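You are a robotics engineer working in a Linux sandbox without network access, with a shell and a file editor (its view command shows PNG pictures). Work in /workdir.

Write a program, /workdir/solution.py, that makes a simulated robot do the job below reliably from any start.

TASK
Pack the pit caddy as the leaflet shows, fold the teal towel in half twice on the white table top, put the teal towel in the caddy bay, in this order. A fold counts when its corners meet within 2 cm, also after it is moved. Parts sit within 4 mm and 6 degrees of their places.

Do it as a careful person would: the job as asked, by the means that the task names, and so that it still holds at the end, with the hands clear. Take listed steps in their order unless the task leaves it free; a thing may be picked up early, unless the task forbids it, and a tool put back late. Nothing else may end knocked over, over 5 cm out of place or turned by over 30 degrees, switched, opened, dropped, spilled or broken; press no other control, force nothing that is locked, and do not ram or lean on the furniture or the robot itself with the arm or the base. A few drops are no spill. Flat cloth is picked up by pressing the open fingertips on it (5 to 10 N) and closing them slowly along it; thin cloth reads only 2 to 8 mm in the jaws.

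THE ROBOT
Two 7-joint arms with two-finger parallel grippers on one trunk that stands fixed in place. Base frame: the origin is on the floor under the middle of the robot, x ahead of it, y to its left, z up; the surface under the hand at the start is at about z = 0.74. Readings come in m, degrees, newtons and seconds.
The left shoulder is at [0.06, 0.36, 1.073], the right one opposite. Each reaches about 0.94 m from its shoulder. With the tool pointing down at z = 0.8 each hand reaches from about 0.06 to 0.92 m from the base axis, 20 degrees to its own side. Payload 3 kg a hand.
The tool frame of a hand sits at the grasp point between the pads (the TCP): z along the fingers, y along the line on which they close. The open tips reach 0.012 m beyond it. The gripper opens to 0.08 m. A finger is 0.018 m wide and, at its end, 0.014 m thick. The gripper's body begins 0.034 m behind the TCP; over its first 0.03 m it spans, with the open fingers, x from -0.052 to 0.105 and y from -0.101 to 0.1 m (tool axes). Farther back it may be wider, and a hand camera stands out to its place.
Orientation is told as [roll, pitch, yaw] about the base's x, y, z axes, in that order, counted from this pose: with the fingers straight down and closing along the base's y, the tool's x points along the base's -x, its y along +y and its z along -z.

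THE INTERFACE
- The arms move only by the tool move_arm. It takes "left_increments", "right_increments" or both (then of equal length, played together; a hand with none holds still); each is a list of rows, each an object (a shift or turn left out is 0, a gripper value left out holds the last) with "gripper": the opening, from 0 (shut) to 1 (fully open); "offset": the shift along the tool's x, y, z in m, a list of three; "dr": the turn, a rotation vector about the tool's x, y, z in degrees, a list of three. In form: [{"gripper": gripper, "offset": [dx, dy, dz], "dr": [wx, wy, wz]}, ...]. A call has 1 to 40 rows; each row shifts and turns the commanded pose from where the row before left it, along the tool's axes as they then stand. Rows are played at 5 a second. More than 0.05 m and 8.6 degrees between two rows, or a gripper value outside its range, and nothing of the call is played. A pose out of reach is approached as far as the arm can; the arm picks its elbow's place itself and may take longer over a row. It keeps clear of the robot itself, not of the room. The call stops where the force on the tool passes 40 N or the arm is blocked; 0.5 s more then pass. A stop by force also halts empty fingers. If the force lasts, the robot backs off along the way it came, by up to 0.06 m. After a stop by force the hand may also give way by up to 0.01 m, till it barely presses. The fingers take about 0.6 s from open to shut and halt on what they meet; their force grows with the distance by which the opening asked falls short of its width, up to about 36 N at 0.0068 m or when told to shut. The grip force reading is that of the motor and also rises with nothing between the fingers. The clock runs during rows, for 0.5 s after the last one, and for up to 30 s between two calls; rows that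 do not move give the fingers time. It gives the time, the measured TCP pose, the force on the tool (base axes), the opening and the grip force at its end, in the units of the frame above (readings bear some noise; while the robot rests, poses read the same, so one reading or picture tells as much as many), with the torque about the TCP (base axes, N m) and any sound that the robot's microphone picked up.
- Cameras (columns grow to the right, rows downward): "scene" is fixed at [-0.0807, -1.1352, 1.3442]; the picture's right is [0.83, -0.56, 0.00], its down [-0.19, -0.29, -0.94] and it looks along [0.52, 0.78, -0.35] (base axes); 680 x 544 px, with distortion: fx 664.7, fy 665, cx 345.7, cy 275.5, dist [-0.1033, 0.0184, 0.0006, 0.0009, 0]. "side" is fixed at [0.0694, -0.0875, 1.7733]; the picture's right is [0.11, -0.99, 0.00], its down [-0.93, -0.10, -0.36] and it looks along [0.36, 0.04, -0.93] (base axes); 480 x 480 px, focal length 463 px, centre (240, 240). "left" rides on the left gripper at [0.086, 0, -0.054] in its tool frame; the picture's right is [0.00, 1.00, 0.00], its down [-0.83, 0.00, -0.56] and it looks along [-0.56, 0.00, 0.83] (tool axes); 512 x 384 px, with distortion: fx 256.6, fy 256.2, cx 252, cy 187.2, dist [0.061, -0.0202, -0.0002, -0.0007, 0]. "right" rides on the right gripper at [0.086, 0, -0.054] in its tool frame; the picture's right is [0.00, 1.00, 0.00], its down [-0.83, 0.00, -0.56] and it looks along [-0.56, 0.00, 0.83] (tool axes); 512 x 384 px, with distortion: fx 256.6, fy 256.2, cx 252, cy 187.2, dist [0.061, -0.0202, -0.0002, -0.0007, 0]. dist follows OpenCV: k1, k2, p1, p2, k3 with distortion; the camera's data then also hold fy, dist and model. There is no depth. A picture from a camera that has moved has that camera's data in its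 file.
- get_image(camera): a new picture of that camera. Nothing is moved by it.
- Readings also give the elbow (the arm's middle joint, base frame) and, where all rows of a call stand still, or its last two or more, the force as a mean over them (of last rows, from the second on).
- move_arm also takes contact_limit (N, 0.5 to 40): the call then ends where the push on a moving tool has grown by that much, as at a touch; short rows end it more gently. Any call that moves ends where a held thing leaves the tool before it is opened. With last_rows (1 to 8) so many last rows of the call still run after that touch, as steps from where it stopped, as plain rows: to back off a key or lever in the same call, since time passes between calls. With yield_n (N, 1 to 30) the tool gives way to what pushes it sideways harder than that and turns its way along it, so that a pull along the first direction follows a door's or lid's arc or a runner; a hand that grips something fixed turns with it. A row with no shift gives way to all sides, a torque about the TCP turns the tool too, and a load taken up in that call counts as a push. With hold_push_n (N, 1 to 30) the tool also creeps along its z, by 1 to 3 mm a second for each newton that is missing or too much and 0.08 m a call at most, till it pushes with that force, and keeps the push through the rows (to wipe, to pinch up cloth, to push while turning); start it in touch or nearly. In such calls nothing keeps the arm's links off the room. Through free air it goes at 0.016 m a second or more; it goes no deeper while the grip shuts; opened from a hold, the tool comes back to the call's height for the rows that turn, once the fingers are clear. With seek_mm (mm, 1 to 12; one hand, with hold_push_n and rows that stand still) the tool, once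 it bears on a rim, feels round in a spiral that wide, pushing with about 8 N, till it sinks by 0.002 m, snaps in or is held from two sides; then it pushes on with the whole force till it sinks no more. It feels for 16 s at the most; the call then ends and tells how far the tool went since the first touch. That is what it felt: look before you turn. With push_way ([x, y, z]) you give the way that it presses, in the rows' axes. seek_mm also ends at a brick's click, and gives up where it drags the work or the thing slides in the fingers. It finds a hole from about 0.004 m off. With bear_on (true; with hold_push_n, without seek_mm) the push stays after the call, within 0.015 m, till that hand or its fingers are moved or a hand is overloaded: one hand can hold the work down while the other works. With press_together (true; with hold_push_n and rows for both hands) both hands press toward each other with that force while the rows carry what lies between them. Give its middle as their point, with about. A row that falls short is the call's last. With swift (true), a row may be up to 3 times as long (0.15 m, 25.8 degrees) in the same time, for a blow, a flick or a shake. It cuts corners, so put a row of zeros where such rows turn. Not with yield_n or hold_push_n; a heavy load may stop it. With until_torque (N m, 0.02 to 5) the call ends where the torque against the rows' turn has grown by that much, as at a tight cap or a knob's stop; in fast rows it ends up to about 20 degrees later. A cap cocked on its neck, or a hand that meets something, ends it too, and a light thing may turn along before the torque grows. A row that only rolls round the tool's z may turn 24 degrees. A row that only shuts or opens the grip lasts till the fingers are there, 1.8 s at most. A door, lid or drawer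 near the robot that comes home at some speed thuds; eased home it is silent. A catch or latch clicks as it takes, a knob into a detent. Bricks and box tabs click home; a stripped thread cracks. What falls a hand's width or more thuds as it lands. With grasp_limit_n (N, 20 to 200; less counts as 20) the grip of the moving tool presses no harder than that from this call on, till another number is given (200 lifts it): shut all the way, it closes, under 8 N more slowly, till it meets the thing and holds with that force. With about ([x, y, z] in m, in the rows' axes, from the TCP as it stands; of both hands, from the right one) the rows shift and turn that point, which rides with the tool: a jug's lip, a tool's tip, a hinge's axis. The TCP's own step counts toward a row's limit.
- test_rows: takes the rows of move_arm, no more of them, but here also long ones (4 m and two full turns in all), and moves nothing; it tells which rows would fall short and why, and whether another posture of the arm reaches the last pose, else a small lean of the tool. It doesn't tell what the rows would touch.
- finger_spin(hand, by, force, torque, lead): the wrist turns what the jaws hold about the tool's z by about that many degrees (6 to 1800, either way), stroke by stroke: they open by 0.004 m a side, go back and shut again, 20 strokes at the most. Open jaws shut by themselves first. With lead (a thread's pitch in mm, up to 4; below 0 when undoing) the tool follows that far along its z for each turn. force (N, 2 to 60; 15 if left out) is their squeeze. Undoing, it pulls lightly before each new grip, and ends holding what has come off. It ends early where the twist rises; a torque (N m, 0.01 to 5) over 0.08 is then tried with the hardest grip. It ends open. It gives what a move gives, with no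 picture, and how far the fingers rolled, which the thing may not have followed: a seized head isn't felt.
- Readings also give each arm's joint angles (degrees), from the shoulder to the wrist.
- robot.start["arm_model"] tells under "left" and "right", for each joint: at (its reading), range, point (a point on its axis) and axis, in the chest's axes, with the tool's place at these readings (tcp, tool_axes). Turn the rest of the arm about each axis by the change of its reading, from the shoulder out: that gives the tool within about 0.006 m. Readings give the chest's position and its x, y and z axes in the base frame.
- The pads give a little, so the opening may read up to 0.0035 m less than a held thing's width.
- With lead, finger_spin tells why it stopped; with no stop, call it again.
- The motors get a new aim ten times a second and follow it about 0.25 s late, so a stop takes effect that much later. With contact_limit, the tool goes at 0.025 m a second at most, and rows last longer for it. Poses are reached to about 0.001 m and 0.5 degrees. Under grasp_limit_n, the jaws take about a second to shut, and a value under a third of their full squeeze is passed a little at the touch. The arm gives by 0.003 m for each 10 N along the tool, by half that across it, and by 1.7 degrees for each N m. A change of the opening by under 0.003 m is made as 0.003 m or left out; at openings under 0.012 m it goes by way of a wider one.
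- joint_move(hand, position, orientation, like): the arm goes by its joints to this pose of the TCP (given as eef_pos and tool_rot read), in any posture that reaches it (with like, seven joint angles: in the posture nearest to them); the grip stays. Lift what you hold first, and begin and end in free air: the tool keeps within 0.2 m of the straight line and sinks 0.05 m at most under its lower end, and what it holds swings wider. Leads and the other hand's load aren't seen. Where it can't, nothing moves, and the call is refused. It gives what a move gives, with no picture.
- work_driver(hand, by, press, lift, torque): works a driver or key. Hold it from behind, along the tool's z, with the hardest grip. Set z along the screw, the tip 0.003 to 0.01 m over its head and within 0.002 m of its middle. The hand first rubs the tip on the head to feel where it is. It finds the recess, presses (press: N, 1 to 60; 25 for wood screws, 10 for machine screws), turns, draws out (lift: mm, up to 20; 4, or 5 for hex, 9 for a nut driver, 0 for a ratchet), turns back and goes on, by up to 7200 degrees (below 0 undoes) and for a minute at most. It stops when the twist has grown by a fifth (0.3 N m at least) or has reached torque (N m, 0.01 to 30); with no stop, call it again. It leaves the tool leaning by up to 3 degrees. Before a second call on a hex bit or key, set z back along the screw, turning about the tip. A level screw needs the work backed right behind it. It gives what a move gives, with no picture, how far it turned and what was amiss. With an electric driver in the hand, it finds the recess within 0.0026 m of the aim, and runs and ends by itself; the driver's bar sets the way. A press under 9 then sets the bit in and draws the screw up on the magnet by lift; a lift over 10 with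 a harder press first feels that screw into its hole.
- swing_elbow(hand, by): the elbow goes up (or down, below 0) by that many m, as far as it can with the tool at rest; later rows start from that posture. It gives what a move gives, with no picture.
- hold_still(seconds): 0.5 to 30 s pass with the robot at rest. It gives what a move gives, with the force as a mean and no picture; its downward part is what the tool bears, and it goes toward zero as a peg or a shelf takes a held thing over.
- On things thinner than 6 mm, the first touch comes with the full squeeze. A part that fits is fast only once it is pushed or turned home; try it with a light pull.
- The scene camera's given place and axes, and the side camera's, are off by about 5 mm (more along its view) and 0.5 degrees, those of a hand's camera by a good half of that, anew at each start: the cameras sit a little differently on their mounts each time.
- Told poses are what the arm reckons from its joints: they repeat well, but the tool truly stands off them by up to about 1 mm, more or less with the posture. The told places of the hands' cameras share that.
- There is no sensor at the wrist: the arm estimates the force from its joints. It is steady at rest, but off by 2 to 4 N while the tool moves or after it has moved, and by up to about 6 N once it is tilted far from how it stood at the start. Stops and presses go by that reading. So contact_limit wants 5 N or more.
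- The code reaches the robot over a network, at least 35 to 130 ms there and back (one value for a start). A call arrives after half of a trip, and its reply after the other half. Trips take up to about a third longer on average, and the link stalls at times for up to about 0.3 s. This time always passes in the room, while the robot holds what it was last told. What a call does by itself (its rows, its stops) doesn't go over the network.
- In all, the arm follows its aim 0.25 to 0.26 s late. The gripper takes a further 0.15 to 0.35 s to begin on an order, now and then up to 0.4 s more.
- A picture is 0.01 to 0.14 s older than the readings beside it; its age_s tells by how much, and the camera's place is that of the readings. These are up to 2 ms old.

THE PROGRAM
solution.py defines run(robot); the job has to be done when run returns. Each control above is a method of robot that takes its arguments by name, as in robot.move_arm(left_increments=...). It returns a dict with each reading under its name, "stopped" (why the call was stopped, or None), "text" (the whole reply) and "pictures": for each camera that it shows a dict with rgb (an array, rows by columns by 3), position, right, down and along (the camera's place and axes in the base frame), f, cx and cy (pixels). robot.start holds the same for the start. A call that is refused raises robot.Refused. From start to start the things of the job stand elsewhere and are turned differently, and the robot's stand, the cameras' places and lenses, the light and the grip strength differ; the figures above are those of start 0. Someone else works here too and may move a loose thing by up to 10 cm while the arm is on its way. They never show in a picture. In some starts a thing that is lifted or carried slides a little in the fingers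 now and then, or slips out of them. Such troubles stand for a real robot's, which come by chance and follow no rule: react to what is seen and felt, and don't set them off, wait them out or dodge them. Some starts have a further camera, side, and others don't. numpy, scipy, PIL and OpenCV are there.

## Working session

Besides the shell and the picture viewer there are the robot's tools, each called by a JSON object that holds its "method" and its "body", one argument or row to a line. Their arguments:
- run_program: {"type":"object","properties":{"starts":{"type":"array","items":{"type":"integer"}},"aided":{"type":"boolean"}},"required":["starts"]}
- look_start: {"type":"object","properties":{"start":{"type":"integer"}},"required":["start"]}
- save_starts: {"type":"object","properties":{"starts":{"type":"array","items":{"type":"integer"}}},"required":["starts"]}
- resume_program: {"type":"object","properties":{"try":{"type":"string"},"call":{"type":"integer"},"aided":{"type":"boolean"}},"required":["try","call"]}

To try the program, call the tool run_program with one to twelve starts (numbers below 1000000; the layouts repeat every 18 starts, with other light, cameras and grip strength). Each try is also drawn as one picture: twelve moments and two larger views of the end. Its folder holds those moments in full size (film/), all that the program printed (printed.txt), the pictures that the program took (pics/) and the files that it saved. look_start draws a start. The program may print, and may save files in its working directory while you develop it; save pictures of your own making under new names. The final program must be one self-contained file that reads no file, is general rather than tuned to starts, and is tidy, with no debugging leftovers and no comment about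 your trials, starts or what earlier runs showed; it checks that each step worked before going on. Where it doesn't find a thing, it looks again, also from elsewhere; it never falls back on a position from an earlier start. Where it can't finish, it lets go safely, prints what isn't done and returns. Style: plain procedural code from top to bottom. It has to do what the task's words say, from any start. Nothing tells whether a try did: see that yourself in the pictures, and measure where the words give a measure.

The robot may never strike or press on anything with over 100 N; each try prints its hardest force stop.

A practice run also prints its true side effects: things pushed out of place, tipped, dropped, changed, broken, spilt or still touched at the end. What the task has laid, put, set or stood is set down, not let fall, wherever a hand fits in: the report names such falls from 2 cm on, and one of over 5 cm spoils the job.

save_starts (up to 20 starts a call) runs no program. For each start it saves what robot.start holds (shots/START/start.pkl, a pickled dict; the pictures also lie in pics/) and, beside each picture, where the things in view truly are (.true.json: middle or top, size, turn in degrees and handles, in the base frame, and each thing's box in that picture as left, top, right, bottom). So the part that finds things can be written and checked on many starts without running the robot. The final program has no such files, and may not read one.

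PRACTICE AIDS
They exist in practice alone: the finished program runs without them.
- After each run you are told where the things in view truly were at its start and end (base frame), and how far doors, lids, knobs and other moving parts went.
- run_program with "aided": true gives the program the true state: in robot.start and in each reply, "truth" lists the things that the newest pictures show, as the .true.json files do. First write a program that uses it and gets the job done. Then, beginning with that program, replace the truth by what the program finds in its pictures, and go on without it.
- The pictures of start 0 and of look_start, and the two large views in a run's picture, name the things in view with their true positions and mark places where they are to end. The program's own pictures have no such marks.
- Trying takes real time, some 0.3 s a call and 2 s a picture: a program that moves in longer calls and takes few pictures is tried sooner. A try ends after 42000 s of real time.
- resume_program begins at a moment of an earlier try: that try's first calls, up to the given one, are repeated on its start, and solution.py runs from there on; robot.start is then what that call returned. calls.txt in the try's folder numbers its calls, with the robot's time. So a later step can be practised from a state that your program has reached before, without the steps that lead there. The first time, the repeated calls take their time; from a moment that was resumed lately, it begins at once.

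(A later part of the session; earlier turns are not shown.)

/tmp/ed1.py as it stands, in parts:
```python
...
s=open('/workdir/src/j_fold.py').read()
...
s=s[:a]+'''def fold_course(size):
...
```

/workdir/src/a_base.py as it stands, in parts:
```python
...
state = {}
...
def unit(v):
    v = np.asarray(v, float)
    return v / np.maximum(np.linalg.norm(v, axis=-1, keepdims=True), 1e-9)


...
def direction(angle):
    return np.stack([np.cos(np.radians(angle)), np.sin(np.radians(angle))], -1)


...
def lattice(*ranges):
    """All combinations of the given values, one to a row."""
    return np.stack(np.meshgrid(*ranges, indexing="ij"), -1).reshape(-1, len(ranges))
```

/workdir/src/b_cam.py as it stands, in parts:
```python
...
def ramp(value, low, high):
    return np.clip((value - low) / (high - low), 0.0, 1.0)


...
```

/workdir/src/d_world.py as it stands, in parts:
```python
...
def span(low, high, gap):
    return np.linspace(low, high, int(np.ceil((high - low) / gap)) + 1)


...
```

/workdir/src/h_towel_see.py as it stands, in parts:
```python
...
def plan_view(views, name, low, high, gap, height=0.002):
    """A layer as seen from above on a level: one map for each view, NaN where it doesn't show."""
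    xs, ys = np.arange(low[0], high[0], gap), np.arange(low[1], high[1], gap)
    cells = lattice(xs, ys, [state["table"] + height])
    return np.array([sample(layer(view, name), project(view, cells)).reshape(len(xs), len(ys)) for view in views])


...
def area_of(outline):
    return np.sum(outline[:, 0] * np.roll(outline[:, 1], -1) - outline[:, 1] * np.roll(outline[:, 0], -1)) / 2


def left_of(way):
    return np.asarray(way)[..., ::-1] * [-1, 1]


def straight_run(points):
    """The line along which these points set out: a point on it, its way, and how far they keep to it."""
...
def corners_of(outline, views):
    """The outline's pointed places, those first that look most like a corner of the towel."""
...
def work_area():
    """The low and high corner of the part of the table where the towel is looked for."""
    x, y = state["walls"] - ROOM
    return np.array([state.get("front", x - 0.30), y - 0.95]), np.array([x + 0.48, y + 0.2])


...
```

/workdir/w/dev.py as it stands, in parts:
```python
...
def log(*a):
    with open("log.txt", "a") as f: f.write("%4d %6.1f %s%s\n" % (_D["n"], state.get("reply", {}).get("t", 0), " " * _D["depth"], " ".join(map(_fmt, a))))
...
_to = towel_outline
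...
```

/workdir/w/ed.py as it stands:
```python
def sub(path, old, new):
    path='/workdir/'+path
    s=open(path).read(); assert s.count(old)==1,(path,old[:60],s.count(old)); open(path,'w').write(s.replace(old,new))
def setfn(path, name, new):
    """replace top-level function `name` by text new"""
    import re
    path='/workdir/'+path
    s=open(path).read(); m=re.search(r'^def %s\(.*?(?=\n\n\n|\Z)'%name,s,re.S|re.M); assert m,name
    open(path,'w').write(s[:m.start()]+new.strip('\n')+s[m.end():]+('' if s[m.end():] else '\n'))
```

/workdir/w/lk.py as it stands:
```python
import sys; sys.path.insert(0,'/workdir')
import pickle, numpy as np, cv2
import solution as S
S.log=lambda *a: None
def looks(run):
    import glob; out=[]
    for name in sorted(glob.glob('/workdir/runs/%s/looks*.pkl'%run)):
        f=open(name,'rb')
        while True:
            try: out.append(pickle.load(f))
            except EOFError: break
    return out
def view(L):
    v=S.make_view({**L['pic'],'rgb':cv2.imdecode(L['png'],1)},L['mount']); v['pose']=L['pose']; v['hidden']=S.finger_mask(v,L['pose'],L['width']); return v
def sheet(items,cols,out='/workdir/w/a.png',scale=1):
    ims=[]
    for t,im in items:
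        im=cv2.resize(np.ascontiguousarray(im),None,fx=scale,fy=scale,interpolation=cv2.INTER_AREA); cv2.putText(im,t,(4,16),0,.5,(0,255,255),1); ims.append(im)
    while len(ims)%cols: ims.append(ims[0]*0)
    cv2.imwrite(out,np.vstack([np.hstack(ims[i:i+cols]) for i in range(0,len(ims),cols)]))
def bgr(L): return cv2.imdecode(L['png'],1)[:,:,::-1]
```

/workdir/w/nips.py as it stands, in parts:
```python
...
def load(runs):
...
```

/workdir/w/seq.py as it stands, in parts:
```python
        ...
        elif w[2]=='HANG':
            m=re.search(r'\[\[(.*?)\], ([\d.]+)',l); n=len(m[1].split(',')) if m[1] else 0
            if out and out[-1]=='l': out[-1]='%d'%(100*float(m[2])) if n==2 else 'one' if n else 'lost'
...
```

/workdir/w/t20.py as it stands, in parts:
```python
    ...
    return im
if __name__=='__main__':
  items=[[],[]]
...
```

```bash
cd /workdir; for s in 38 40 43 45 46 48; do echo == $s; grep -A1 " GAP " runs/096_start$s/log.txt | grep GAP | cut -c1-130; done; grep -h "RECT" runs/096_*/log.txt | grep -E "\[(19|20|21)[0-9]\. " | cut -c1-60 | awk '{printf "%s %s%s%s%s %s; ", $1,$4,$5,$6,$7,$8}'
```

```text
== 38
 672 1070.7 GAP table 21 [-7.  4.  8.  0.  0.  8. 10. -7.  1. -4.  2.  6.]
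 693 1099.0 GAP table 20 [-6.  4.  8.  1.  0.  8.  8. -8.  1. -4.  3.  7.]
 723 1143.1 GAP bay 13 [-3.  2. 12.  0.  2. 14.  5. -6.  5. -3.  2. 11.]
== 40
 827 1343.6 GAP table 25 [ 1. -5.  5. -8.  7. 10. -6.  3.  1. 14. -5.  6.]
 844 1367.1 GAP table 21 [ 4. -5.  5. -7.  7. 10. -7.  3.  1. 11. -4.  6.]
 870 1402.9 GAP bay 9 [ 2. -1. 11. -2.  3. 11. -4.  1.  5.  3. -2.  6.]
== 43
 706 1200.3 GAP table 18 [ 7. -2.  1. -4. -6.  9. -3.  2. 14.  0.  6. 15.]
 731 1233.7 GAP table 17 [ 7.  1.  1. -3. -7.  9. -3.  2. 14. -1.  5. 15.]
 756 1270.1 GAP bay 17 [ 5. -1.  5. -3. -5. 13. -1.  3. 18. -1.  4. 20.]
1105 2002.6 GAP table 81 [ 13.  26.  10.  31.   6.  11. -38. -36.   1.  -7.   5.   6.]
1282 2368.7 GAP table 43 [  8.   5.   9.  17. -16.  15. -21.   4.   9.  -4.   8.   2.]
== 45
 480  777.8 GAP table 24 [-5. -7.  1. 14.  3.  2. -0.  9.  8. -8. -5.  6.]
 505  811.7 GAP table 24 [-2. -9.  1. 12.  9.  2. -4.  8.  7. -6. -8.  5.]
 530  848.3 GAP bay 12 [-2. -2.  6.  6.  4.  6. -2.  1. 15. -3. -2. 12.]
 842 1515.8 GAP table 14 [-4. -3.  5.  2. -2.  7.  7. -2.  1. -4.  7.  2.]
 866 1548.2 GAP table 15 [-3. -3.  6.  3. -1.  7.  6. -2.  1. -7.  5.  1.]
 890 1583.7 GAP bay 8 [-3. -3. 10.  3.  0. 11.  1. -2.  5. -1.  4.  6.]
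== 46
 550  863.7 GAP table 13 [-6. -0.  1.  0. -2.  9.  7. -4.  1. -1.  6.  2.]
 574  897.6 GAP table 13 [-5. -0.  1.  1. -2. 10.  7. -4.  1. -3.  6.  2.]
 599  935.4 GAP bay 73 [-19.  -0.   6.  52.  -2.  22. -15.  -2.   5. -18.   5.   8.]
== 48
 657  964.5 GAP table 26 [-7. -0.  8. -8. -2.  6. -2.  0.  1. 17.  2.  1.]
 681  996.4 GAP table 21 [-5. -1. 11. -6. -4. 10. -1.  0.  1. 12.  5.  1.]
 710 1035.7 GAP bay 15 [-2. -1. 19. -1. -1. 17. -0.  2.  9.  4.  1.  5.]
677 [204.144.201.137.] 6.2; 701 [204.143.201.137.] 6.3; 730 [202.141.205.137.] 4; 828 [200.140.200.137.] 5.9; 849 [199.139.200.137.] 6.8; 877 [204.140.203.139.] 3.3; 1030 [210.190.203.137.] 23.6; 715 [200.143.199.136.] 4; 739 [200.144.197.135.] 3.8; 763 [202.141.205.139.] 2.8; 1105 [195.178.213.135.] 17.5; 1291 [207.135.205.140.] 7.5; 488 [203.143.197.138.] 10.9; 513 [204.144.196.138.] 9.8; 537 [204.143.201.139.] 2.3; 850 [205.139.196.140.] 2.6; 874 [200.139.196.139.] 4.5; 897 [202.140.201.139.] 1.8; 558 [201.138.198.138.] 4.7; 582 [201.138.198.138.] 4.3; 599 [198.140.205.138.] 4.9; 665 [199.138.199.138.] 2.7; 689 [201.138.196.137.] 2.9; 717 [204.140.201.139.] 2.4; 1036 [218.137.203.138.] 11.8; 
```

```bash
cd /workdir; cat w/mont.py | head -20; cd runs/096_start38; python3 /workdir/w/mont.py /workdir/w/a.png 6 0.62 s0[8-9]_see.png s1?_see.png s2[0-5]_see.png; cd ../096_start41;  python3 /workdir/w/mont.py /workdir/w/b.png 6 0.62 s0[6-9]_see.png s1?_see.png s2[0-3]_see.png
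```

```text
import sys,cv2,numpy as np
out,cols,sc=sys.argv[1],int(sys.argv[2]),float(sys.argv[3]); ims=[]
W,H=int(512*sc),int(384*sc)
for f in sys.argv[4:]:
    im=cv2.imread(f)
    if 'scene' in f: im=im[170:500,200:640]
    k=min(W/im.shape[1],H/im.shape[0]); im=cv2.resize(im,None,fx=k,fy=k,interpolation=cv2.INTER_AREA)[:H,:W]
    c=np.zeros((H,W,3),np.uint8); c[:im.shape[0],:im.shape[1]]=im; cv2.putText(c,f[:-4],(3,13),0,.45,(0,255,255),1); ims.append(c)
while len(ims)%cols: ims.append(ims[0]*0)
cv2.imwrite(out,np.vstack([np.hstack(ims[i:i+cols]) for i in range(0,len(ims),cols)]))
```

View /workdir/w/a.png

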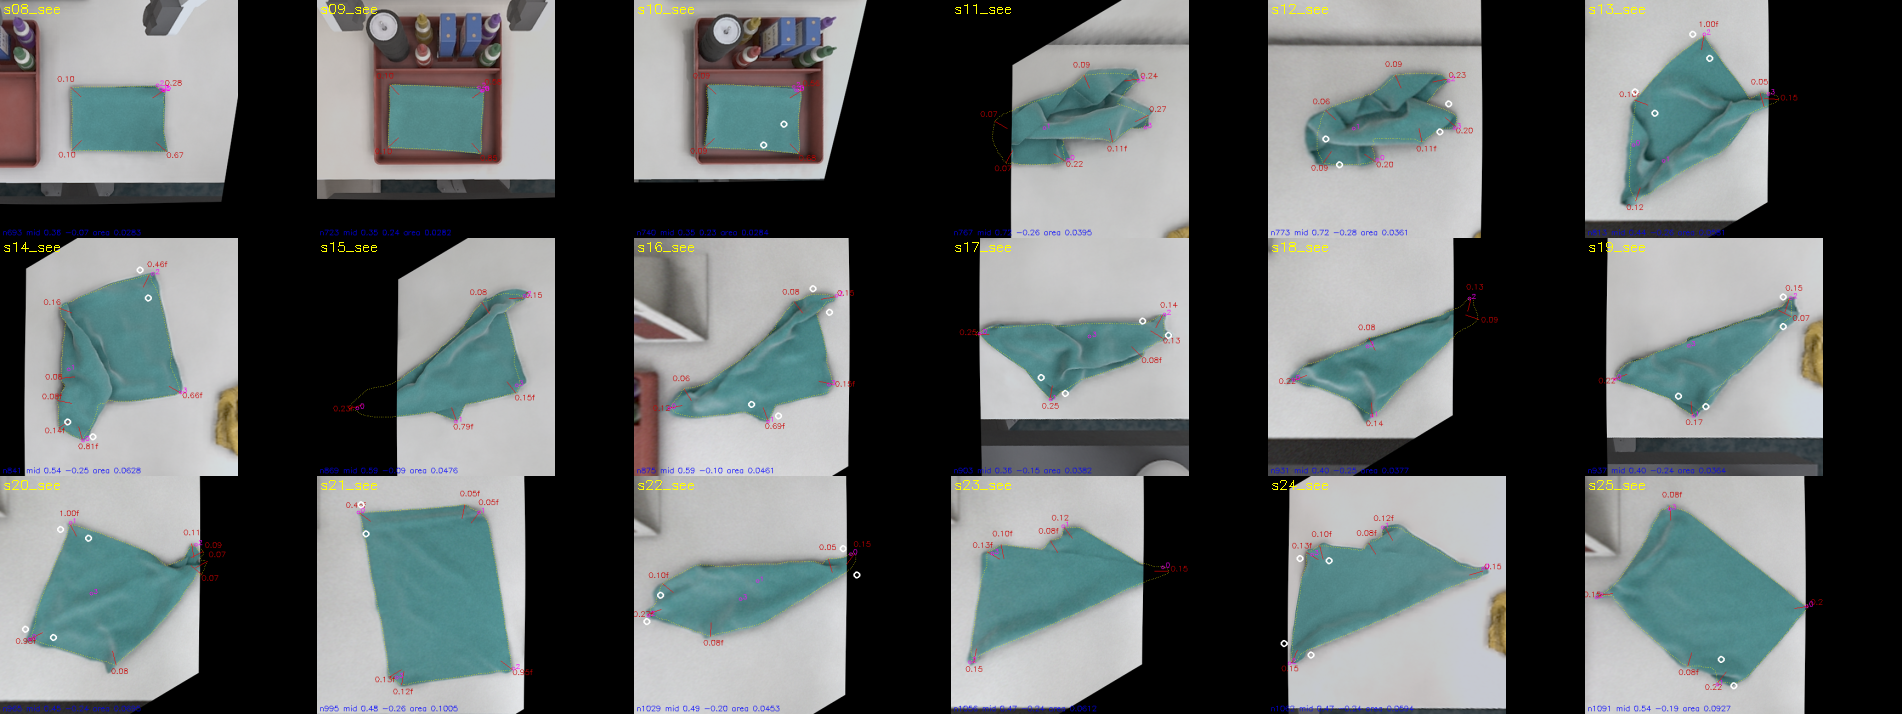

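View /workdir/w/b.png

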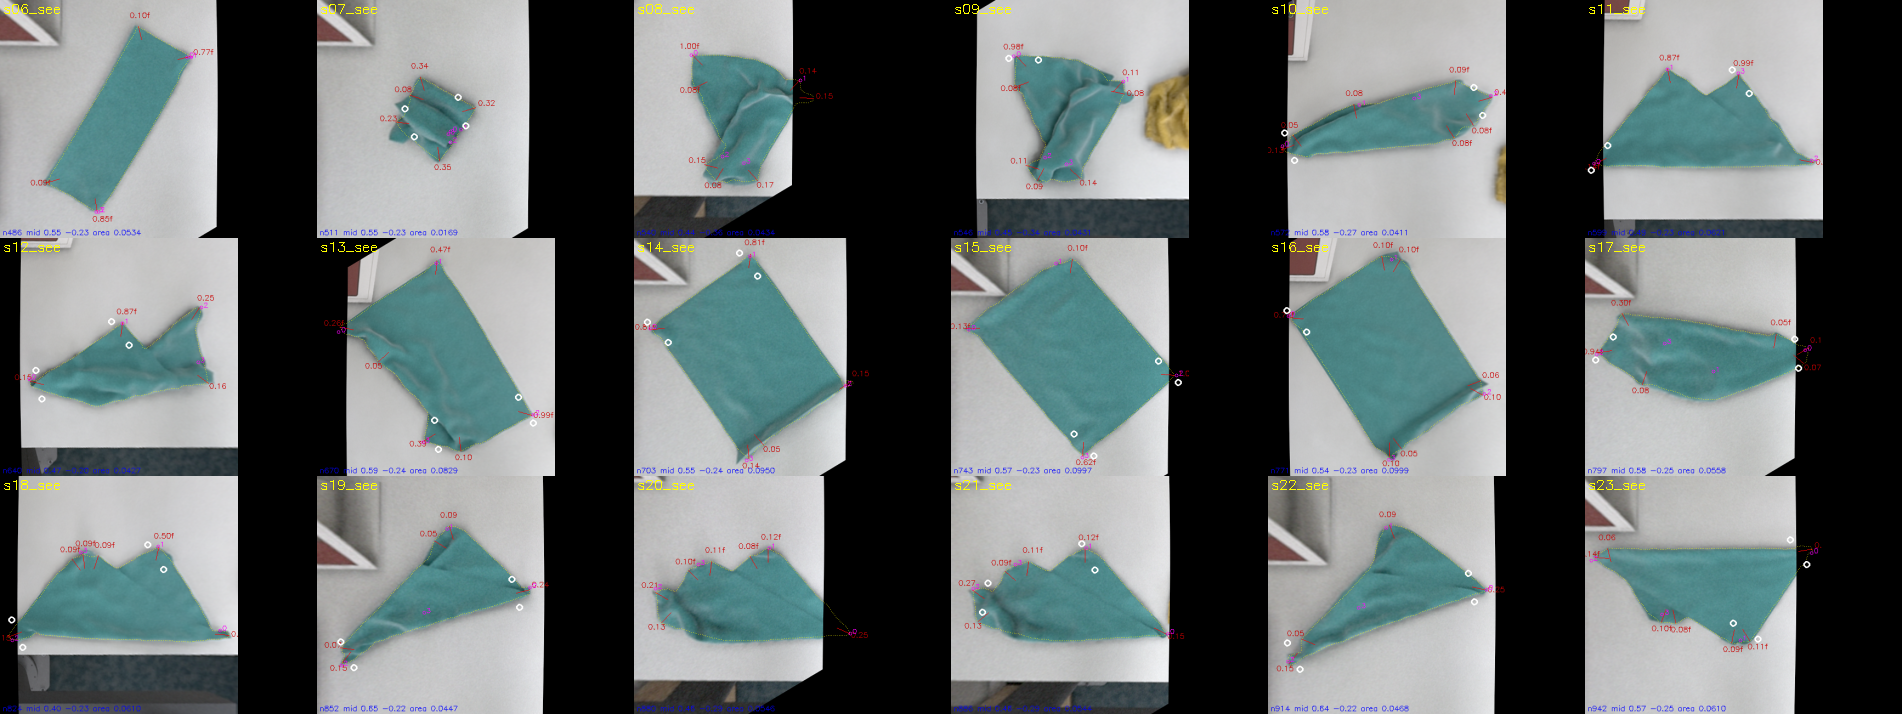

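```bash
cd /workdir; for d in $(ls runs | cut -d_ -f1 | sort -u); do n=$(ls runs/${d}_*/s*_see.png 2>/dev/null | wc -l); a=$(cat runs/${d}_*/log.txt 2>/dev/null | grep -c " TRUE "); [ $n -gt 12 ] && echo -n "$d:$n/$a "; done; echo; cat > w/ds.py <<'EOF'
# dataset of see_towel rounds -> ds/RUN.pkl
from lk import *
import glob,os,re
def arr(s): return np.array([float(x) for x in re.findall(r'-?\d+\.?\d*(?:e-?\d+)?',s)])
os.makedirs('ds',exist_ok=True)
for d in sorted(sum((glob.glob('/workdir/runs/%s*'%a) for a in sys.argv[1:]),[])):
    run=os.path.basename(d)
    if os.path.exists('ds/%s.pkl'%run): continue
    Ls=[L for L in looks(run) if L['by']=='see_towel']; pairs=[(a,b) for a,b in zip(Ls,Ls[1:]) if b['n']==a['n']+1]
    ev=[(int(l.split()[0]),l) for l in open(d+'/log.txt') if re.match(r' *\d+ +[\d.]+ +(plan_lift|HANG|> fold_a|fold_a|> lay_flat|nip |> give_up)',l)]
    out=[]
    for k,(a,b) in enumerate(pairs):
        nxt=pairs[k+1][0]['n'] if k+1<len(pairs) else 1e9
        mine=[l for n,l in ev if b['n']<=n<nxt]
        if not mine and k+1<len(pairs): continue
        t=[t for L in (b,a) for t in (L['truth'] or []) if 'towel' in t['name']]
        if not t: continue
        S.state.clear(); S.state.update(b['state']); vs=[view(a),view(b)]
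        o=S._to(vs,*S.work_area())
        if o is None: continue
        lo,hi=o.min(0)-.03,o.max(0)+.03
        out.append(dict(run=run,n=b['n'],outline=o,true=np.array(t[0]['own_corners']),lo=lo,bright=S.plan_view(vs,'bright',lo,hi,.001).astype(np.float16),
            st={q:b['state'].get(q) for q in ('released','spacing','way','folds','caddy','walls','front')},corners=S.corners_of(o,vs) if 'released' in S.state and S.state.get('folds')==0 else None,log=mine))
    pickle.dump(out,open('ds/%s.pkl'%run,'wb'))
EOF
cd w; time (python3 ds.py 096 061 & python3 ds.py 073 074 064 085; wait); ls ds | wc -l
```

```text
055:125/125 059:156/156 061:173/173 064:314/314 096:342/342 
39
real	2m54.727s
user	5m20.785s
sys	0m12.889s
```

```bash
cd /workdir/w; (python3 ds.py 055 & python3 ds.py 059; wait); cat > d0.py <<'EOF'
from lk import *
import glob,re
from collections import Counter,defaultdict
L=S.length
def arr(s): return np.array([float(x) for x in re.findall(r'-?\d+\.?\d*(?:e-?\d+)?',s)])
D=[]
for f in sorted(glob.glob('/workdir/w/ds/*.pkl')):
    r=pickle.load(open(f,'rb'))
    for i,x in enumerate(r):
        x['next']=r[i+1] if i+1<len(r) else None; x['prev']=r[i-1] if i else None
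        x['picks']=[];x['sp']=None
        for l in x['log']:
            if 'plan_lift' in l:
                t=l[l.rindex('{'):] ; t=t[:t.index('}')]; a=arr(t)
                x['picks']=a.reshape(-1,6) if len(a) in (6,12) else []
            if 'HANG' in l:
                m=re.search(r'\[\[(.*?)\], ([\d.]+)',l)
                if m: x['sp']=float(m[2]); x['nh']=len(m[1].split(',')) if m[1] else 0; x['w']=arr(l[l.index('{'):])
        x['act']='X' if any('fold_across -> True' in l for l in x['log']) else 'F' if any('fold_along -> True' in l for l in x['log']) else 'l'
        x['vis']=L(x['outline'][:,None]-x['true'][:,:2]).min(0)
        if x['act']=='l':
            ids=[]
            for p in x['picks']:
                d=L(x['true'][:,:2]-p[:2]); ids.append(int(d.argmin()) if d.min()<.045 else -1)
            x['ids']=ids
            x['act']=('none' if not ids else ('c' if ids[0]>=0 else 'n') if len(ids)==1 else 'nn' if max(ids)<0 else 'cn' if min(ids)<0 else {1:'short',3:'long',2:'diag',0:'same'}[ids[0]^ids[1]])
    D+=r
EOF
cat > d1.py <<'EOF'
from d0 import *
print(len(D))
T=defaultdict(list)
for x in D:
    if x['prev'] is None: T['START'].append(x)
    elif x['prev']['act'] not in ('F','X'): T[x['prev']['act']].append(x)
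for k,v in T.items():
    vis=np.array([x['vis']<.015 for x in v]); lg=(vis[:,0]&vis[:,3])|(vis[:,1]&vis[:,2]); sh=(vis[:,0]&vis[:,1])|(vis[:,3]&vis[:,2])
    print('%-6s n%3d vis %.1f long %.2f short %.2f area %s'%(k,len(v),vis.sum(1).mean(),lg.mean(),sh.mean(),np.percentile([S.area_of(x['outline']) for x in v],[10,25,50,75]).round(3)),dict(Counter(x['act'] for x in v).most_common()))
EOF
python3 d1.py
```

```text
821
START  n 52 vis 3.6 long 1.00 short 1.00 area [0.021 0.022 0.024 0.026] {'c': 30, 'none': 7, 'n': 5, 'cn': 4, 'diag': 3, 'long': 2, 'F': 1}
none   n 51 vis 3.4 long 0.96 short 0.92 area [0.029 0.029 0.035 0.053] {'none': 47, 'F': 2, 'diag': 1, 'n': 1}
c      n 69 vis 3.0 long 0.78 short 0.78 area [0.025 0.029 0.035 0.043] {'cn': 18, 'c': 14, 'long': 11, 'diag': 8, 'n': 7, 'short': 6, 'nn': 5}
n      n 33 vis 2.7 long 0.67 short 0.76 area [0.023 0.028 0.034 0.046] {'cn': 13, 'diag': 6, 'nn': 5, 'c': 4, 'n': 3, 'long': 1, 'short': 1}
nn     n 92 vis 3.6 long 0.97 short 0.92 area [0.03  0.043 0.062 0.085] {'cn': 33, 'nn': 22, 'F': 12, 'long': 12, 'diag': 7, 'n': 4, 'c': 2}
cn     n196 vis 3.4 long 0.93 short 0.94 area [0.029 0.041 0.06  0.086] {'cn': 66, 'nn': 35, 'long': 30, 'F': 26, 'diag': 16, 'c': 11, 'short': 7, 'n': 5}
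short  n 37 vis 3.6 long 0.97 short 0.95 area [0.035 0.065 0.087 0.099] {'long': 10, 'short': 8, 'cn': 7, 'c': 5, 'diag': 4, 'F': 3}
diag   n 64 vis 3.7 long 0.97 short 0.97 area [0.031 0.045 0.051 0.057] {'cn': 20, 'long': 17, 'nn': 7, 'diag': 6, 'short': 6, 'F': 5, 'n': 2, 'c': 1}
long   n104 vis 3.6 long 0.95 short 0.96 area [0.038 0.051 0.082 0.092] {'F': 30, 'long': 27, 'cn': 17, 'nn': 11, 'short': 9, 'diag': 8, 'c': 1, 'none': 1}
```

```bash
cd /workdir/w; cat > d2.py <<'EOF'
from d0 import *
R=defaultdict(list)
for x in D:
    if x['run'].startswith(sys.argv[1]):
        s=x['act']
        if x['sp'] is not None and len(x['picks'])==2: s+='%d[%s]'%(100*x['sp'],','.join('%.0f'%(1000*w) for w in x['w']))
        R[x['run']].append('%d %s'%(1000*S.area_of(x['outline']),s))
for k,v in R.items(): print(k[-2:],' >'.join(v))
EOF
python3 d2.py 096
```

```text
38 25 diag28[3,4] >45 long29[2,2] >91 long35[2,3] >101 F >51 X >28 n >36 cn32[2,3] >58 cn17[2,2] >62 diag44[2,2] >46 long31[4,3] >38 long26[3,3] >36 long29[3,3] >69 short25[2,2] >100 c >45 diag45[2,2] >59 short21[4,2] >92 c >30 cn9[4,3] >42 c >28 c >28 c >32 n >28 c >34 c
39 28 c >23 short19[3,2] >94 long37[2,2] >102 F >53 X >15 cn10[2,2] >31 cn32[2,2] >75 c >52 c >55 cn33[2,3] >57 cn30[2,3] >64 short22[2,2] >101 long33[3,3] >96 long35[3,2] >99 long36[2,2] >100 F >51 X >17 nn18[3,3] >35 c >49 short18[2,2] >62 cn39[2,3] >60 diag19[3,2] >65 diag45[2,2] >36 cn13[4,3]
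40 21 c >31 cn23[3,4] >55 long32[2,2] >101 F >51 X >19 cn9[4,2] >37 cn25[2,3] >66 long31[3,4] >91 F >51 diag >50 diag36[2,2] >50 cn36[3,2] >65 long33[3,3] >88 F >52 X >28 n >33 c >52 long34[2,2] >87 diag44[4,2] >43 long35[2,3] >43 diag40[3,4] >50 diag45[2,3] >57 short24[3,3] >97 diag45[4,3]
41 21 c >25 c >37 long35[8,12] >103 F >53 X >16 cn23[4,2] >43 c >41 diag44[2,2] >62 long39[3,2] >42 short21[2,3] >82 short24[3,2] >95 short25[2,2] >99 short25[3,2] >99 c >55 diag45[3,3] >60 long36[3,2] >44 diag43[3,3] >54 long34[4,2] >46 diag45[3,3] >61 short21[3,3] >97 c >34 c >42 c >51 n
42 20 c >23 c >47 cn39[2,2] >39 diag42[2,3] >32 long33[2,5] >92 long39[2,2] >104 F >100 long35[2,2] >93 short23[2,2] >102 F >53 long38[2,2] >58 cn0[80,2] >40 diag32[2,3] >63 long36[2,2] >81 long36[2,3] >98 short23[2,2] >103 F >53 X >30 n >35 diag39[2,4] >44 short24[2,3] >75 long34[2,3] >97 short21[2,2] >99 long34[3,2]
43 26 cn18[2,3] >37 cn15[3,3] >79 long38[2,2] >103 F >53 X >29 none >29 n >22 short12[3,3] >41 cn19[3,4] >41 c >34 short21[3,2] >86 short25[3,3] >103 long35[2,2] >103 F >54 diag35[2,3] >104 F >51 X >30 cn11[2,3] >27 diag18[3,6] >30 long31[4,3] >67 long32[2,2] >86 F >51 X >27 cn23[2,2]
44 26 cn0[80,3] >21 diag24[4,7] >44 cn24[4,2] >69 cn40[2,3] >25 short16[2,3] >65 long35[2,2] >90 long35[2,2] >100 F >52 long37[2,2] >47 cn38[2,2] >37 long35[2,2] >91 F >51 X >32 cn15[3,3] >27 cn36[4,3] >50 cn39[4,5] >40 cn36[3,2] >66 cn45[1,2] >33 n >28 cn0[80,5] >24 nn18[4,4] >26 cn28[4,3] >54 long31[3,6] >91 long37[2,2]
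45 25 c >26 diag42[2,2] >61 long35[3,2] >101 F >52 X >29 n >32 diag41[3,3] >54 short14[5,2] >54 long37[2,2] >103 F >52 diag36[4,2] >49 nn35[2,3] >53 long36[3,2] >96 F >53 X >29 none >29 none >29 none >29 none >28 none >28 none >29 none >29 none >29 none
46 27 c >29 cn20[4,3] >60 short23[3,3] >90 long35[10,2] >101 F >52 X >29 c >41 long36[4,2] >43 long28[2,4] >44 short15[2,3] >78 long35[2,2] >101 short24[3,2] >101 F >101 F >52 X >16 c >29 c >27 long18[3,2] >31 diag36[4,4] >31 long28[3,3] >70 long26[12,2] >88 long32[3,3] >92 long36[3,3] >96 long36[2,3]
48 23 c >27 c >48 long34[4,3] >58 cn23[3,3] >77 long36[3,2] >99 F >51 X >28 n >34 diag45[3,2] >57 diag44[2,3] >30 cn22[3,2] >37 cn33[6,2] >28 diag24[8,3] >53 c >35 long31[2,4] >51 short45[3,1] >17 cn21[4,2] >35 long33[4,2] >77 cn29[4,2] >82 long38[4,2] >91 F >51 diag37[3,2] >99 F >50 diag34[3,3]
49 24 c >38 cn22[3,2] >60 long30[4,2] >70 cn20[4,2] >67 long29[3,2] >72 long36[11,2] >80 long33[3,2] >91 long33[4,2] >90 long30[5,2] >82 short >81 short >81 diag42[6,2] >44 short17[2,3] >86 short23[2,2] >99 diag44[3,2] >35 long34[2,2] >61 diag45[3,2] >46 long34[2,3] >97 long35[2,2] >90 F >52 X >27 cn16[7,4] >34 cn >34 diag
```

```bash
cd /workdir/w; python3 -c "import sklearn" 2>&1 | tail -1; cat > d3.py <<'EOF'
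from d0 import *
from scipy import ndimage
H=S.heading; U=S.unit; W=S.wrap
def turning(o,k): return W(H(np.roll(o,-k,0)-o)-H(o-np.roll(o,k,0)))
def shade(x,tip,inward,r0,r1,half):
    reach,aside=S.lattice(S.span(r0,r1,.003),S.span(-half,half,5)).T
    p=(tip+reach[:,None]*S.direction(H(inward)+aside)-x['lo'])/.001
    v=[ndimage.map_coordinates(b,p.T,order=1,cval=np.nan) for b in x['lb']]
    return np.mean([s.std() for s in v if np.isfinite(s).all()] or .4)
def cands(x):
    o=x['outline']; t=[turning(o,k) for k in (4,8,20,40)]; out=[]
    x['lb']=[np.log(cv2.GaussianBlur(b.astype(np.float32),(0,0),1.3)+.001) for b in x['bright']]
    hull=cv2.convexHull(np.float32(o*1000)); mid=o.mean(0); far=L(o-mid).max(); rel=x['st']['released']
    if rel is None: rel=[]
    for i in np.flatnonzero((t[1]>25)&(t[1]==ndimage.maximum_filter1d(t[1],21,mode='wrap'))):
        on=np.roll(o,-i,0); (a,wa,ra),(b,wb,rb)=S.straight_run(on),S.straight_run(np.roll(on[::-1],1,0))
        ang=(H(wb)-H(wa))%360; tip=a+wa*np.linalg.lstsq(np.c_[wa,-wb],b-a,rcond=None)[0][0]; inw=S.direction(H(wa)+ang/2); miss=L(o-tip).min()
        sq=np.exp(-((ang-92)/18)**2)*S.ramp(miss,.008,.004)*(.4+.3*S.ramp(ra,.016,.05)+.3*S.ramp(rb,.016,.05))
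        if sq<.25: tip,inw=on[0],S.left_of(U(on[12]-on[-12]))
        d=L(x['true'][:,:2]-tip)
        out.append(dict(i=i,tip=tip,inward=inw,t4=t[0][i],t8=t[1][i],t20=t[2][i],t40=t[3][i],sq=sq,ang=ang,miss=min(miss,.02),rmin=min(ra,rb),rmax=max(ra,rb),sd=shade(x,tip,inw,.012,.065,25),sd2=shade(x,tip,inw,.008,.03,15),
            hull=cv2.pointPolygonTest(hull,(on[0]*1000).tolist(),True),far=L(tip-mid),farr=L(tip-mid)/far,rel=min([L(tip-s) for s in rel]+[.2]),
            ahead=0 if x['st']['way'] is None else (tip-mid)@x['st']['way'],area=S.area_of(o),id=int(d.argmin()) if d.min()<.025 else -1,nd=int((d<.04).sum()),d=d.min()))
    del x['lb']; return out
if __name__=='__main__':
    E=[x for x in D if x['act']!='none' and not x['st']['folds']]
    for x in E: x['c']=cands(x)
    vis=np.array([x['vis']<.015 for x in E]); got=np.array([[any(c['id']==k for c in x['c']) for k in range(4)] for x in E])
    print(len(E),'recall',got[vis].mean(),'cands',np.mean([len(x['c']) for x in E]),'long avail',((got[:,0]&got[:,3])|(got[:,1]&got[:,2])).mean(), 'has released',np.mean([x['st']['released'] is not None for x in E]))
    for x in D:
        x.pop('bright'); x.pop('corners')
    sys.setrecursionlimit(100000); pickle.dump(D,open('ds_all.pkl','wb'))
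EOF
time python3 d3.py
```

```text
ModuleNotFoundError: No module named 'sklearn'
680 recall 0.8435635123614663 cands 6.110294117647059 long avail 0.763235294117647 has released 0.8514705882352941
real	0m5.493s
user	0m4.816s
sys	0m0.478s
```

```bash
cd /workdir/w; cat > lg.py <<'EOF'
import numpy as np
def fit(X,y,lam=1.0):
    m,s=X.mean(0),X.std(0)+1e-9; Z=np.c_[(X-m)/s,np.ones(len(X))]; w=np.zeros(Z.shape[1])
    for _ in range(25):
        p=1/(1+np.exp(-Z@w)); w-=np.linalg.solve((Z.T*(p*(1-p)))@Z+lam*np.eye(len(w)),Z.T@(p-y)+lam*w)
    p=1/(1+np.exp(-Z@w)); return np.r_[w[:-1]/s,w[-1]-(w[:-1]*m/s).sum()],p,-np.mean(y*np.log(p+1e-9)+(1-y)*np.log(1-p+1e-9))
def greedy(F,y,n,start=()):
    use=list(start)
    for _ in range(n):
        l,k=min((fit(np.c_[tuple(F[j] for j in use+[k])],y)[2],k) for k in F if k not in use); use.append(k); print(k,round(l,4),end='; ')
    w,p,_=fit(np.c_[tuple(F[j] for j in use)],y); print('\n',dict(zip(use+['1'],w.round(3).tolist()))); return use,w,p
EOF
cat > d4.py <<'EOF'
from lk import *; from lg import *
from itertools import combinations
from collections import Counter
D=pickle.load(open('ds_all.pkl','rb')); E=[x for x in D if 'c' in x]; C=[c for x in E for c in x['c']]; R=S.ramp; L=S.length; H=S.heading; W=S.wrap
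g=lambda k: np.array([c[k] for c in C],float); y=(g('id')>=0)*1.
F={k:g(k) for k in 't4 t8 t20 t40 sq miss rmin rmax far farr area ahead'.split()}
F.update(sd=np.log(g('sd')+.01),sd2=np.log(g('sd2')+.01),hull=R(g('hull'),0,10),rel=R(g('rel'),.07,.04),t4r=R(g('t4'),20,70),t8r=R(g('t8'),30,90),t20r=R(g('t20'),30,120),t40r=R(g('t40'),90,150),t4m=g('t4')/g('t8'),aa=np.abs(g('ahead')))
print(len(y),y.mean()); use,w,p=greedy(F,y,7)
for c,q in zip(C,p): c['p']=q
print('acc',((p>.5)==y).mean(), np.histogram(p,[0,.1,.3,.5,.7,.9,1])[0])
P=[]
for x in E:
    x['P']=[]; o=x['outline']
    for a,b in combinations(x['c'],2):
        gap=b['tip']-a['tip']
        if L(gap)<.1: continue
        ids=a['id'],b['id']; kind='nn' if max(ids)<0 else 'cn' if min(ids)<0 else {1:'short',3:'long',2:'diag',0:'same'}[ids[0]^ids[1]]
        off=(o-a['tip'])@S.left_of(S.unit(gap)); sides=sorted([off.max(),-off.min()]); arc=(b['i']-a['i'])*.002; arc=min(arc,len(o)*.002-arc)
        an=[W(H(gap)-H(a['inward'])),-W(H(-gap)-H(b['inward']))]
        x['P'].append(dict(a=a,b=b,kind=kind,d=L(gap),smin=sides[0],smax=sides[1],arc=arc,amin=min(np.abs(an)),amax=max(np.abs(an)),asum=abs(sum(an)),nrel=int(a['rel']<.06)+int(b['rel']<.06),sp=x['st']['spacing'] or 0,area=a['area'],ext=L(o[::5,None]-o[::5]).max()))
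    P+=x['P']
Q=[q for q in P if q['kind'] in('long','short','diag')]; g=lambda k,Q=P: np.array([q[k] for q in Q],float)
def feats(Q):
    d=g('d',Q); sp=g('sp',Q); n=g('nrel',Q)
    return dict(d=d,d29=R(d,.275,.3),d40=R(d,.39,.415),d20=R(d,.2,.27),smin=g('smin',Q),sminr=R(g('smin',Q),.02,.08),smax=g('smax',Q),arc=g('arc',Q),arc30=R(g('arc',Q),.27,.32),arc42=R(g('arc',Q),.41,.47),amin=g('amin',Q),amax=g('amax',Q),asum=g('asum',Q),asumr=R(g('asum',Q),40,80),area=g('area',Q),dext=d/g('ext',Q),dextr=R(d/g('ext',Q),.85,1),
      both_diag=(n==2)*(sp>.39),one_diag=(n==1)*(sp>.39),none_diag=(n==0)*(sp>.39),one=(n==1)*1.,one_long=(n==1)*(sp>.29)*(sp<.39),one_short=(n==1)*(sp>.19)*(sp<.27))
FQ,FP=feats(Q),feats(P); pr={}
for kind in ('long','diag'):
    use,w,_=greedy(FQ,np.array([q['kind']==kind for q in Q])*1.,6); pr[kind]=1/(1+np.exp(-np.c_[np.c_[tuple(FP[k] for k in use)],np.ones(len(P))]@w))
for q,l,d in zip(P,pr['long'],pr['diag']): q['v']=q['a']['p']*q['b']['p']*(.5+.5*l-.25*d)
print(Counter(max(x['P'],key=lambda q:q['v'])['kind'] for x in E if x['P']))
print('096',Counter(max(x['P'],key=lambda q:q['v'])['kind'] for x in E if x['P'] and x['run'][:3]=='096' and x['act']!='F'),Counter(x['act'] for x in E if x['run'][:3]=='096'))
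EOF
time python3 d4.py
```

```text
4155 0.5003610108303249
t20r 0.6022; area 0.563; ahead 0.5303; t4r 0.522; t40 0.518; rmin 0.5159; sd2 0.5123; 
 {'t20r': 1.563, 'area': 27.913, 'ahead': -5.928, 't4r': 1.262, 't40': 0.012, 'rmin': -18.9, 'sd2': -0.385, '1': -3.936}
acc 0.7496991576413959 [348 944 770 794 966 333]
d40 0.5569; d29 0.3767; dextr 0.3254; smax 0.2921; arc42 0.278; dext 0.2668; 
 {'d40': -3.994, 'd29': 3.688, 'dextr': -5.435, 'smax': -8.964, 'arc42': -2.272, 'dext': 5.042, '1': -2.525}
dextr 0.3651; d40 0.3286; smax 0.283; amax 0.2655; none_diag 0.2527; smin 0.2435; 
 {'dextr': 3.075, 'd40': 5.61, 'smax': -12.201, 'amax': 0.031, 'none_diag': 2.024, 'smin': 12.189, '1': -1.934}
Counter({'long': 324, 'cn': 187, 'short': 63, 'nn': 55, 'diag': 51})
096 Counter({'long': 85, 'cn': 57, 'short': 23, 'nn': 15, 'diag': 14}) Counter({'long': 61, 'cn': 38, 'c': 31, 'diag': 29, 'short': 28, 'F': 26, 'n': 4, 'nn': 3})
real	0m4.909s
user	0m4.470s
sys	0m0.123s
```

```bash
cd /workdir/w; cat > d5.py <<'EOF'
from d0 import *
items=[]
def im(x,picks=()):
    b=x['bright'].astype(np.float32); b=np.where(np.isfinite(b[0]),b[0],b[1]); mid=(x['outline'].min(0)+x['outline'].max(0))/2; n=250; res=.002
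    M=np.array([[-res/.001,0,(mid[1]+.25-x['lo'][1])/.001],[0,-res/.001,(mid[0]+.25-x['lo'][0])/.001]])
    g=cv2.warpAffine(np.nan_to_num(cv2.blur(b,(2,2)),nan=1),M,(n,n),flags=cv2.WARP_INVERSE_MAP|cv2.INTER_LINEAR,borderValue=1); g=cv2.cvtColor(np.uint8(255*np.clip(g*1.5,0,1)),cv2.COLOR_GRAY2BGR)
    px=lambda p:(int((mid[1]+.25-p[1])/res),int((mid[0]+.25-p[0])/res))
    for k,p in enumerate(x['true']): cv2.putText(g,str(k),px(p),0,.45,(255,0,255),1); cv2.circle(g,px(p),2,(255,0,255),-1)
    for p in picks: cv2.line(g,px(p[:2]+.036*S.direction(p[5]+90)),px(p[:2]-.036*S.direction(p[5]+90)),(0,0,255),1)
    return g
for x in D:
    if x['run'][:3]==sys.argv[1] and x['act']=='long' and x['next'] and x['sp'] and S.area_of(x['next']['outline'])<.07:
        items+=[('%s n%d %d %s'%(x['run'][-2:],x['n'],x['sp']*100,(x['w']*1000).round()),im(x,x['picks'])),('',im(x['next']))]
print(len(items)//2); sheet(items[:40],8,scale=.95)
EOF
python3 d5.py 096
```

```text
16
```

View /workdir/w/a.png

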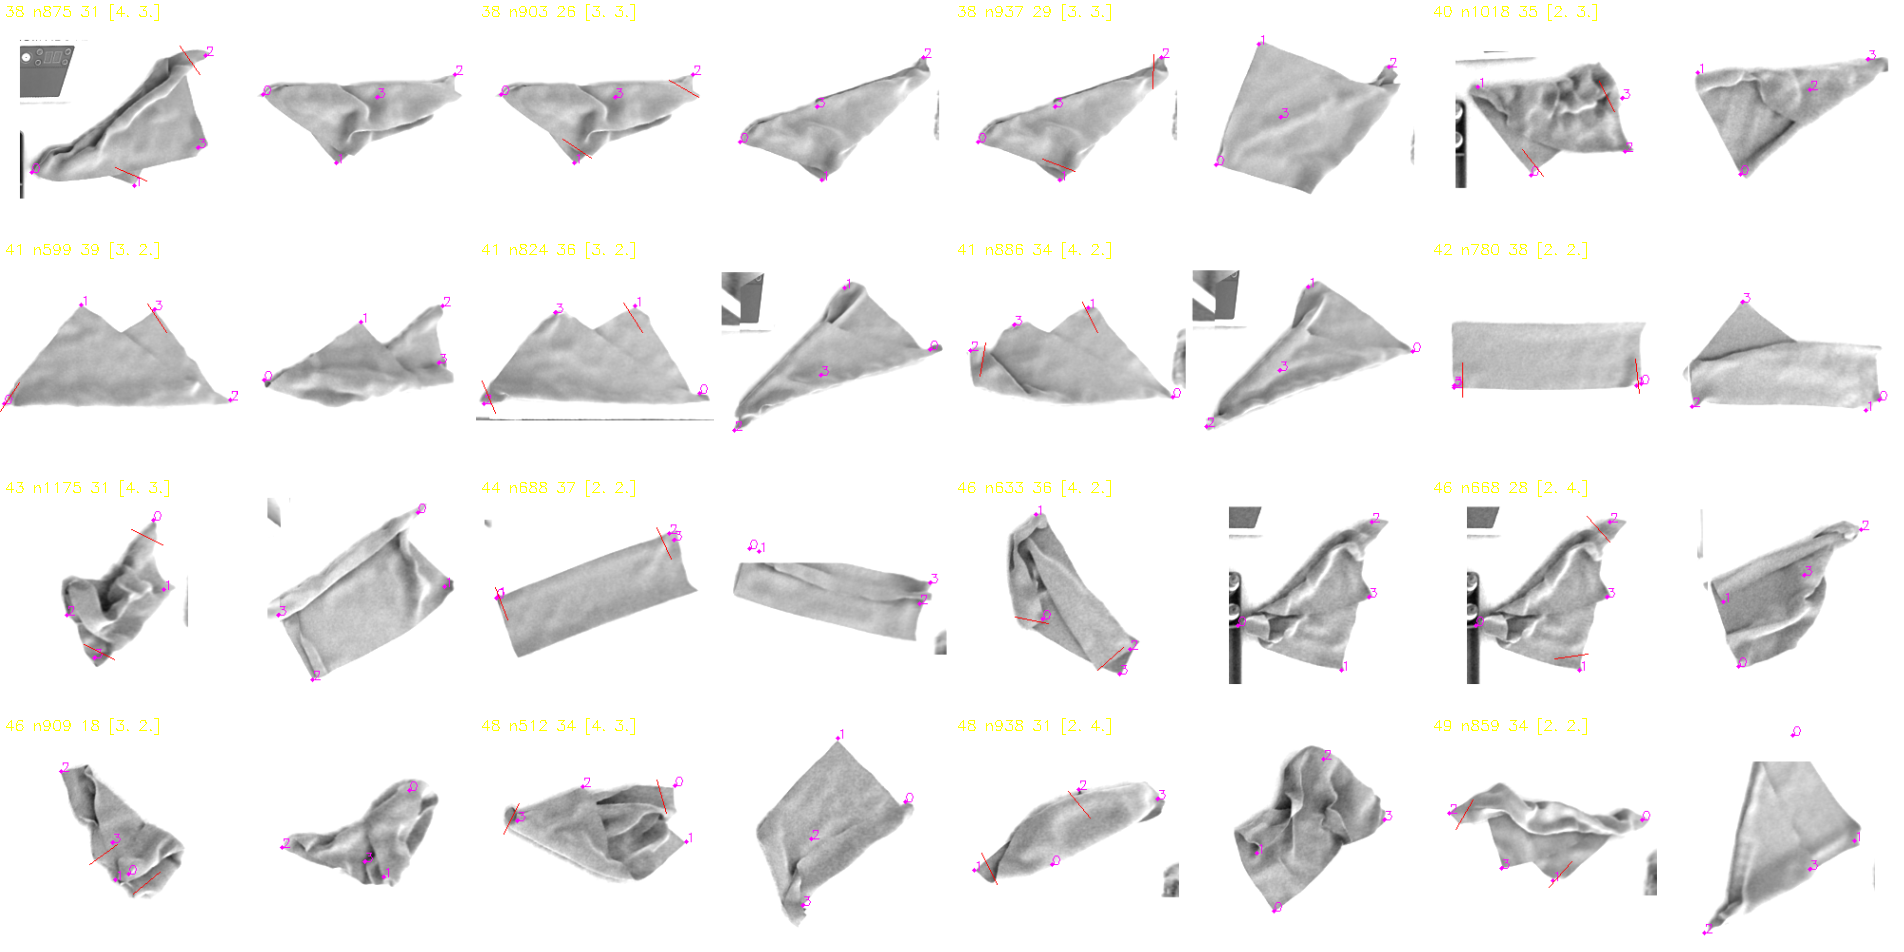

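```bash
cd /workdir/w; cat >> d4.py <<'EOF'
O=[]
for x in E:
    if len(x['picks'])==2 and x['next'] and x['sp'] and x['P']:
        e=lambda q:min(max(L(q['a']['tip']-x['picks'][i][:2]),L(q['b']['tip']-x['picks'][1-i][:2])) for i in (0,1))
        q=min(x['P'],key=e)
        if e(q)<.04: q['out']=S.area_of(x['next']['outline']); q['nextact']=x['next']['act']; q['got']=x['sp']; O.append(q)
print(len(O))
for kind in ('long','short','cn','nn','diag'):
    for nm,f in (('clean',lambda q:q['smin']<.02),('mid',lambda q:.02<=q['smin']<.05),('over',lambda q:q['smin']>=.05)):
        for an,fa in (('small',lambda q:q['area']<.075),('big',lambda q:q['area']>=.075)):
            v=[q for q in O if q['kind']==kind and f(q) and fa(q)]
            if len(v)>2: print(kind,nm,an,len(v),'open %.2f F %.2f'%(np.mean([q['out']>.075 for q in v]),np.mean([q['nextact']=='F' for q in v])),end=' | ')
    print()
Os=[q for q in O if q['area']<.075]; FO=feats(Os)
for k in ('t8','t20','t40','sq','sd','sd2','p','ahead','farr','hull'): FO[k+'min']=np.array([min(q['a'][k],q['b'][k]) for q in Os]); FO[k+'max']=np.array([max(q['a'][k],q['b'][k]) for q in Os])
FO['v']=g('v',Os); FO['arcd']=g('arc',Os)/g('d',Os)
yo=S.ramp(g('out',Os),.055,.085); print(len(yo),yo.mean()); greedy(FO,yo,6)
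EOF
python3 d4.py | tail -10
```

```text
096 Counter({'long': 85, 'cn': 57, 'short': 23, 'nn': 15, 'diag': 14}) Counter({'long': 61, 'cn': 38, 'c': 31, 'diag': 29, 'short': 28, 'F': 26, 'n': 4, 'nn': 3})
200
long clean small 18 open 0.61 F 0.33 | long clean big 19 open 0.95 F 0.53 | long mid small 6 open 0.83 F 0.33 | long over small 8 open 0.25 F 0.12 | 
short clean small 8 open 1.00 F 0.00 | short clean big 8 open 1.00 F 0.38 | short mid small 3 open 0.33 F 0.00 | 
cn clean small 35 open 0.17 F 0.00 | cn clean big 4 open 1.00 F 0.25 | cn mid small 29 open 0.17 F 0.03 | cn over small 18 open 0.06 F 0.00 | 
nn clean small 9 open 0.00 F 0.00 | nn mid small 9 open 0.22 F 0.00 | nn over small 6 open 0.00 F 0.00 | 
diag clean small 5 open 0.00 F 0.00 | diag mid small 5 open 0.00 F 0.00 | diag over small 4 open 0.00 F 0.00 | 
163 0.3023245040442472
smax 0.5359; v 0.517; t8min 0.4942; arc42 0.4781; one_short 0.4675; one 0.4551; 
 {'smax': 9.759, 'v': 4.842, 't8min': -0.033, 'arc42': -2.498, 'one_short': -3.075, 'one': 0.766, '1': -2.009}
```

```bash
cd /workdir/w; python3 - <<'EOF'
from ed import *
sub('w/d3.py',"        d=L(x['true'][:,:2]-tip)\n","""        d=L(x['true'][:,:2]-tip)
        ex={}
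        for nm,arr_ in (('sh',sh),('px',px),('rim',rim)):
            fl=[np.nanmean(np.roll(arr_,-i)[k]) for k in (slice(0,14),slice(-14,None),np.arange(-4,5))]; fl=np.nan_to_num(fl,nan=np.nanmean(arr_) if np.isfinite(arr_).any() else 0)
            ex[nm+'min'],ex[nm+'max'],ex[nm+'tip'],ex[nm+'mean']=min(fl[:2]),max(fl[:2]),fl[2],np.mean(fl[:2])
""")
sub('w/d3.py',"out.append(dict(i=i,","out.append(dict(**ex,i=i,")
sub('w/d3.py',"    if rel is None: rel=[]\n","""    if rel is None: rel=[]
    nrm=-S.left_of(U(np.roll(o,-3,0)-np.roll(o,3,0))); B=x['bright'].astype(np.float32)
    at=lambda ds:np.array([[ndimage.map_coordinates(b,((o+nrm*d-x['lo'])/.001).T,order=1,cval=np.nan) for d in ds] for b in B])
    sh=np.log(np.fmax.reduce(at([.022,.025,.028])).mean(0)/np.fmax.reduce(at([.004,.006,.008])).mean(0)).clip(-.1,.5)
    q=at(np.arange(0,.02,.001))<.55; px=(q[0]^q[1]).sum(0)*1.; px[np.isnan(at([0])).any((0,1))]=np.nan
    rim=np.abs(np.nanmean(np.log(at([.003,.004,.005]).mean(1)/at([.010,.012,.014]).mean(1)),0))
""")
sub('w/d4.py',"'t4 t8 t20 t40 sq miss rmin rmax far farr area ahead'.split()","'t4 t8 t20 t40 sq miss rmin rmax far farr area ahead'.split()+[a+b for a in ('sh','px','rim') for b in ('min','max','tip','mean')]")
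EOF
python3 -W ignore d3.py; python3 d4.py | sed -n '1,4p;9,10p;16,20p'
```

```text
680 recall 0.8435635123614663 cands 6.110294117647059 long avail 0.763235294117647 has released 0.8514705882352941
4155 0.5003610108303249
t20r 0.6022; area 0.563; ahead 0.5303; shmax 0.5217; t4r 0.5135; t40 0.5103; rmin 0.5071; 
 {'t20r': 1.458, 'area': 24.994, 'ahead': -6.14, 'shmax': -2.879, 't4r': 1.291, 't40': 0.01, 'rmin': -16.556, '1': -2.05}
acc 0.7653429602888087 [369 957 731 808 914 376]
Counter({'long': 320, 'cn': 190, 'short': 63, 'diag': 58, 'nn': 49})
096 Counter({'long': 82, 'cn': 62, 'short': 22, 'nn': 15, 'diag': 13}) Counter({'long': 61, 'cn': 38, 'c': 31, 'diag': 29, 'short': 28, 'F': 26, 'n': 4, 'nn': 3})
diag clean small 5 open 0.00 F 0.00 | diag mid small 5 open 0.00 F 0.00 | diag over small 4 open 0.00 F 0.00 | 
163 0.3023245040442472
smax 0.5359; v 0.5144; t8min 0.4898; arc42 0.4736; one_short 0.4618; one 0.4494; 
 {'smax': 9.501, 'v': 5.161, 't8min': -0.035, 'arc42': -2.564, 'one_short': -3.188, 'one': 0.773, '1': -1.931}
```

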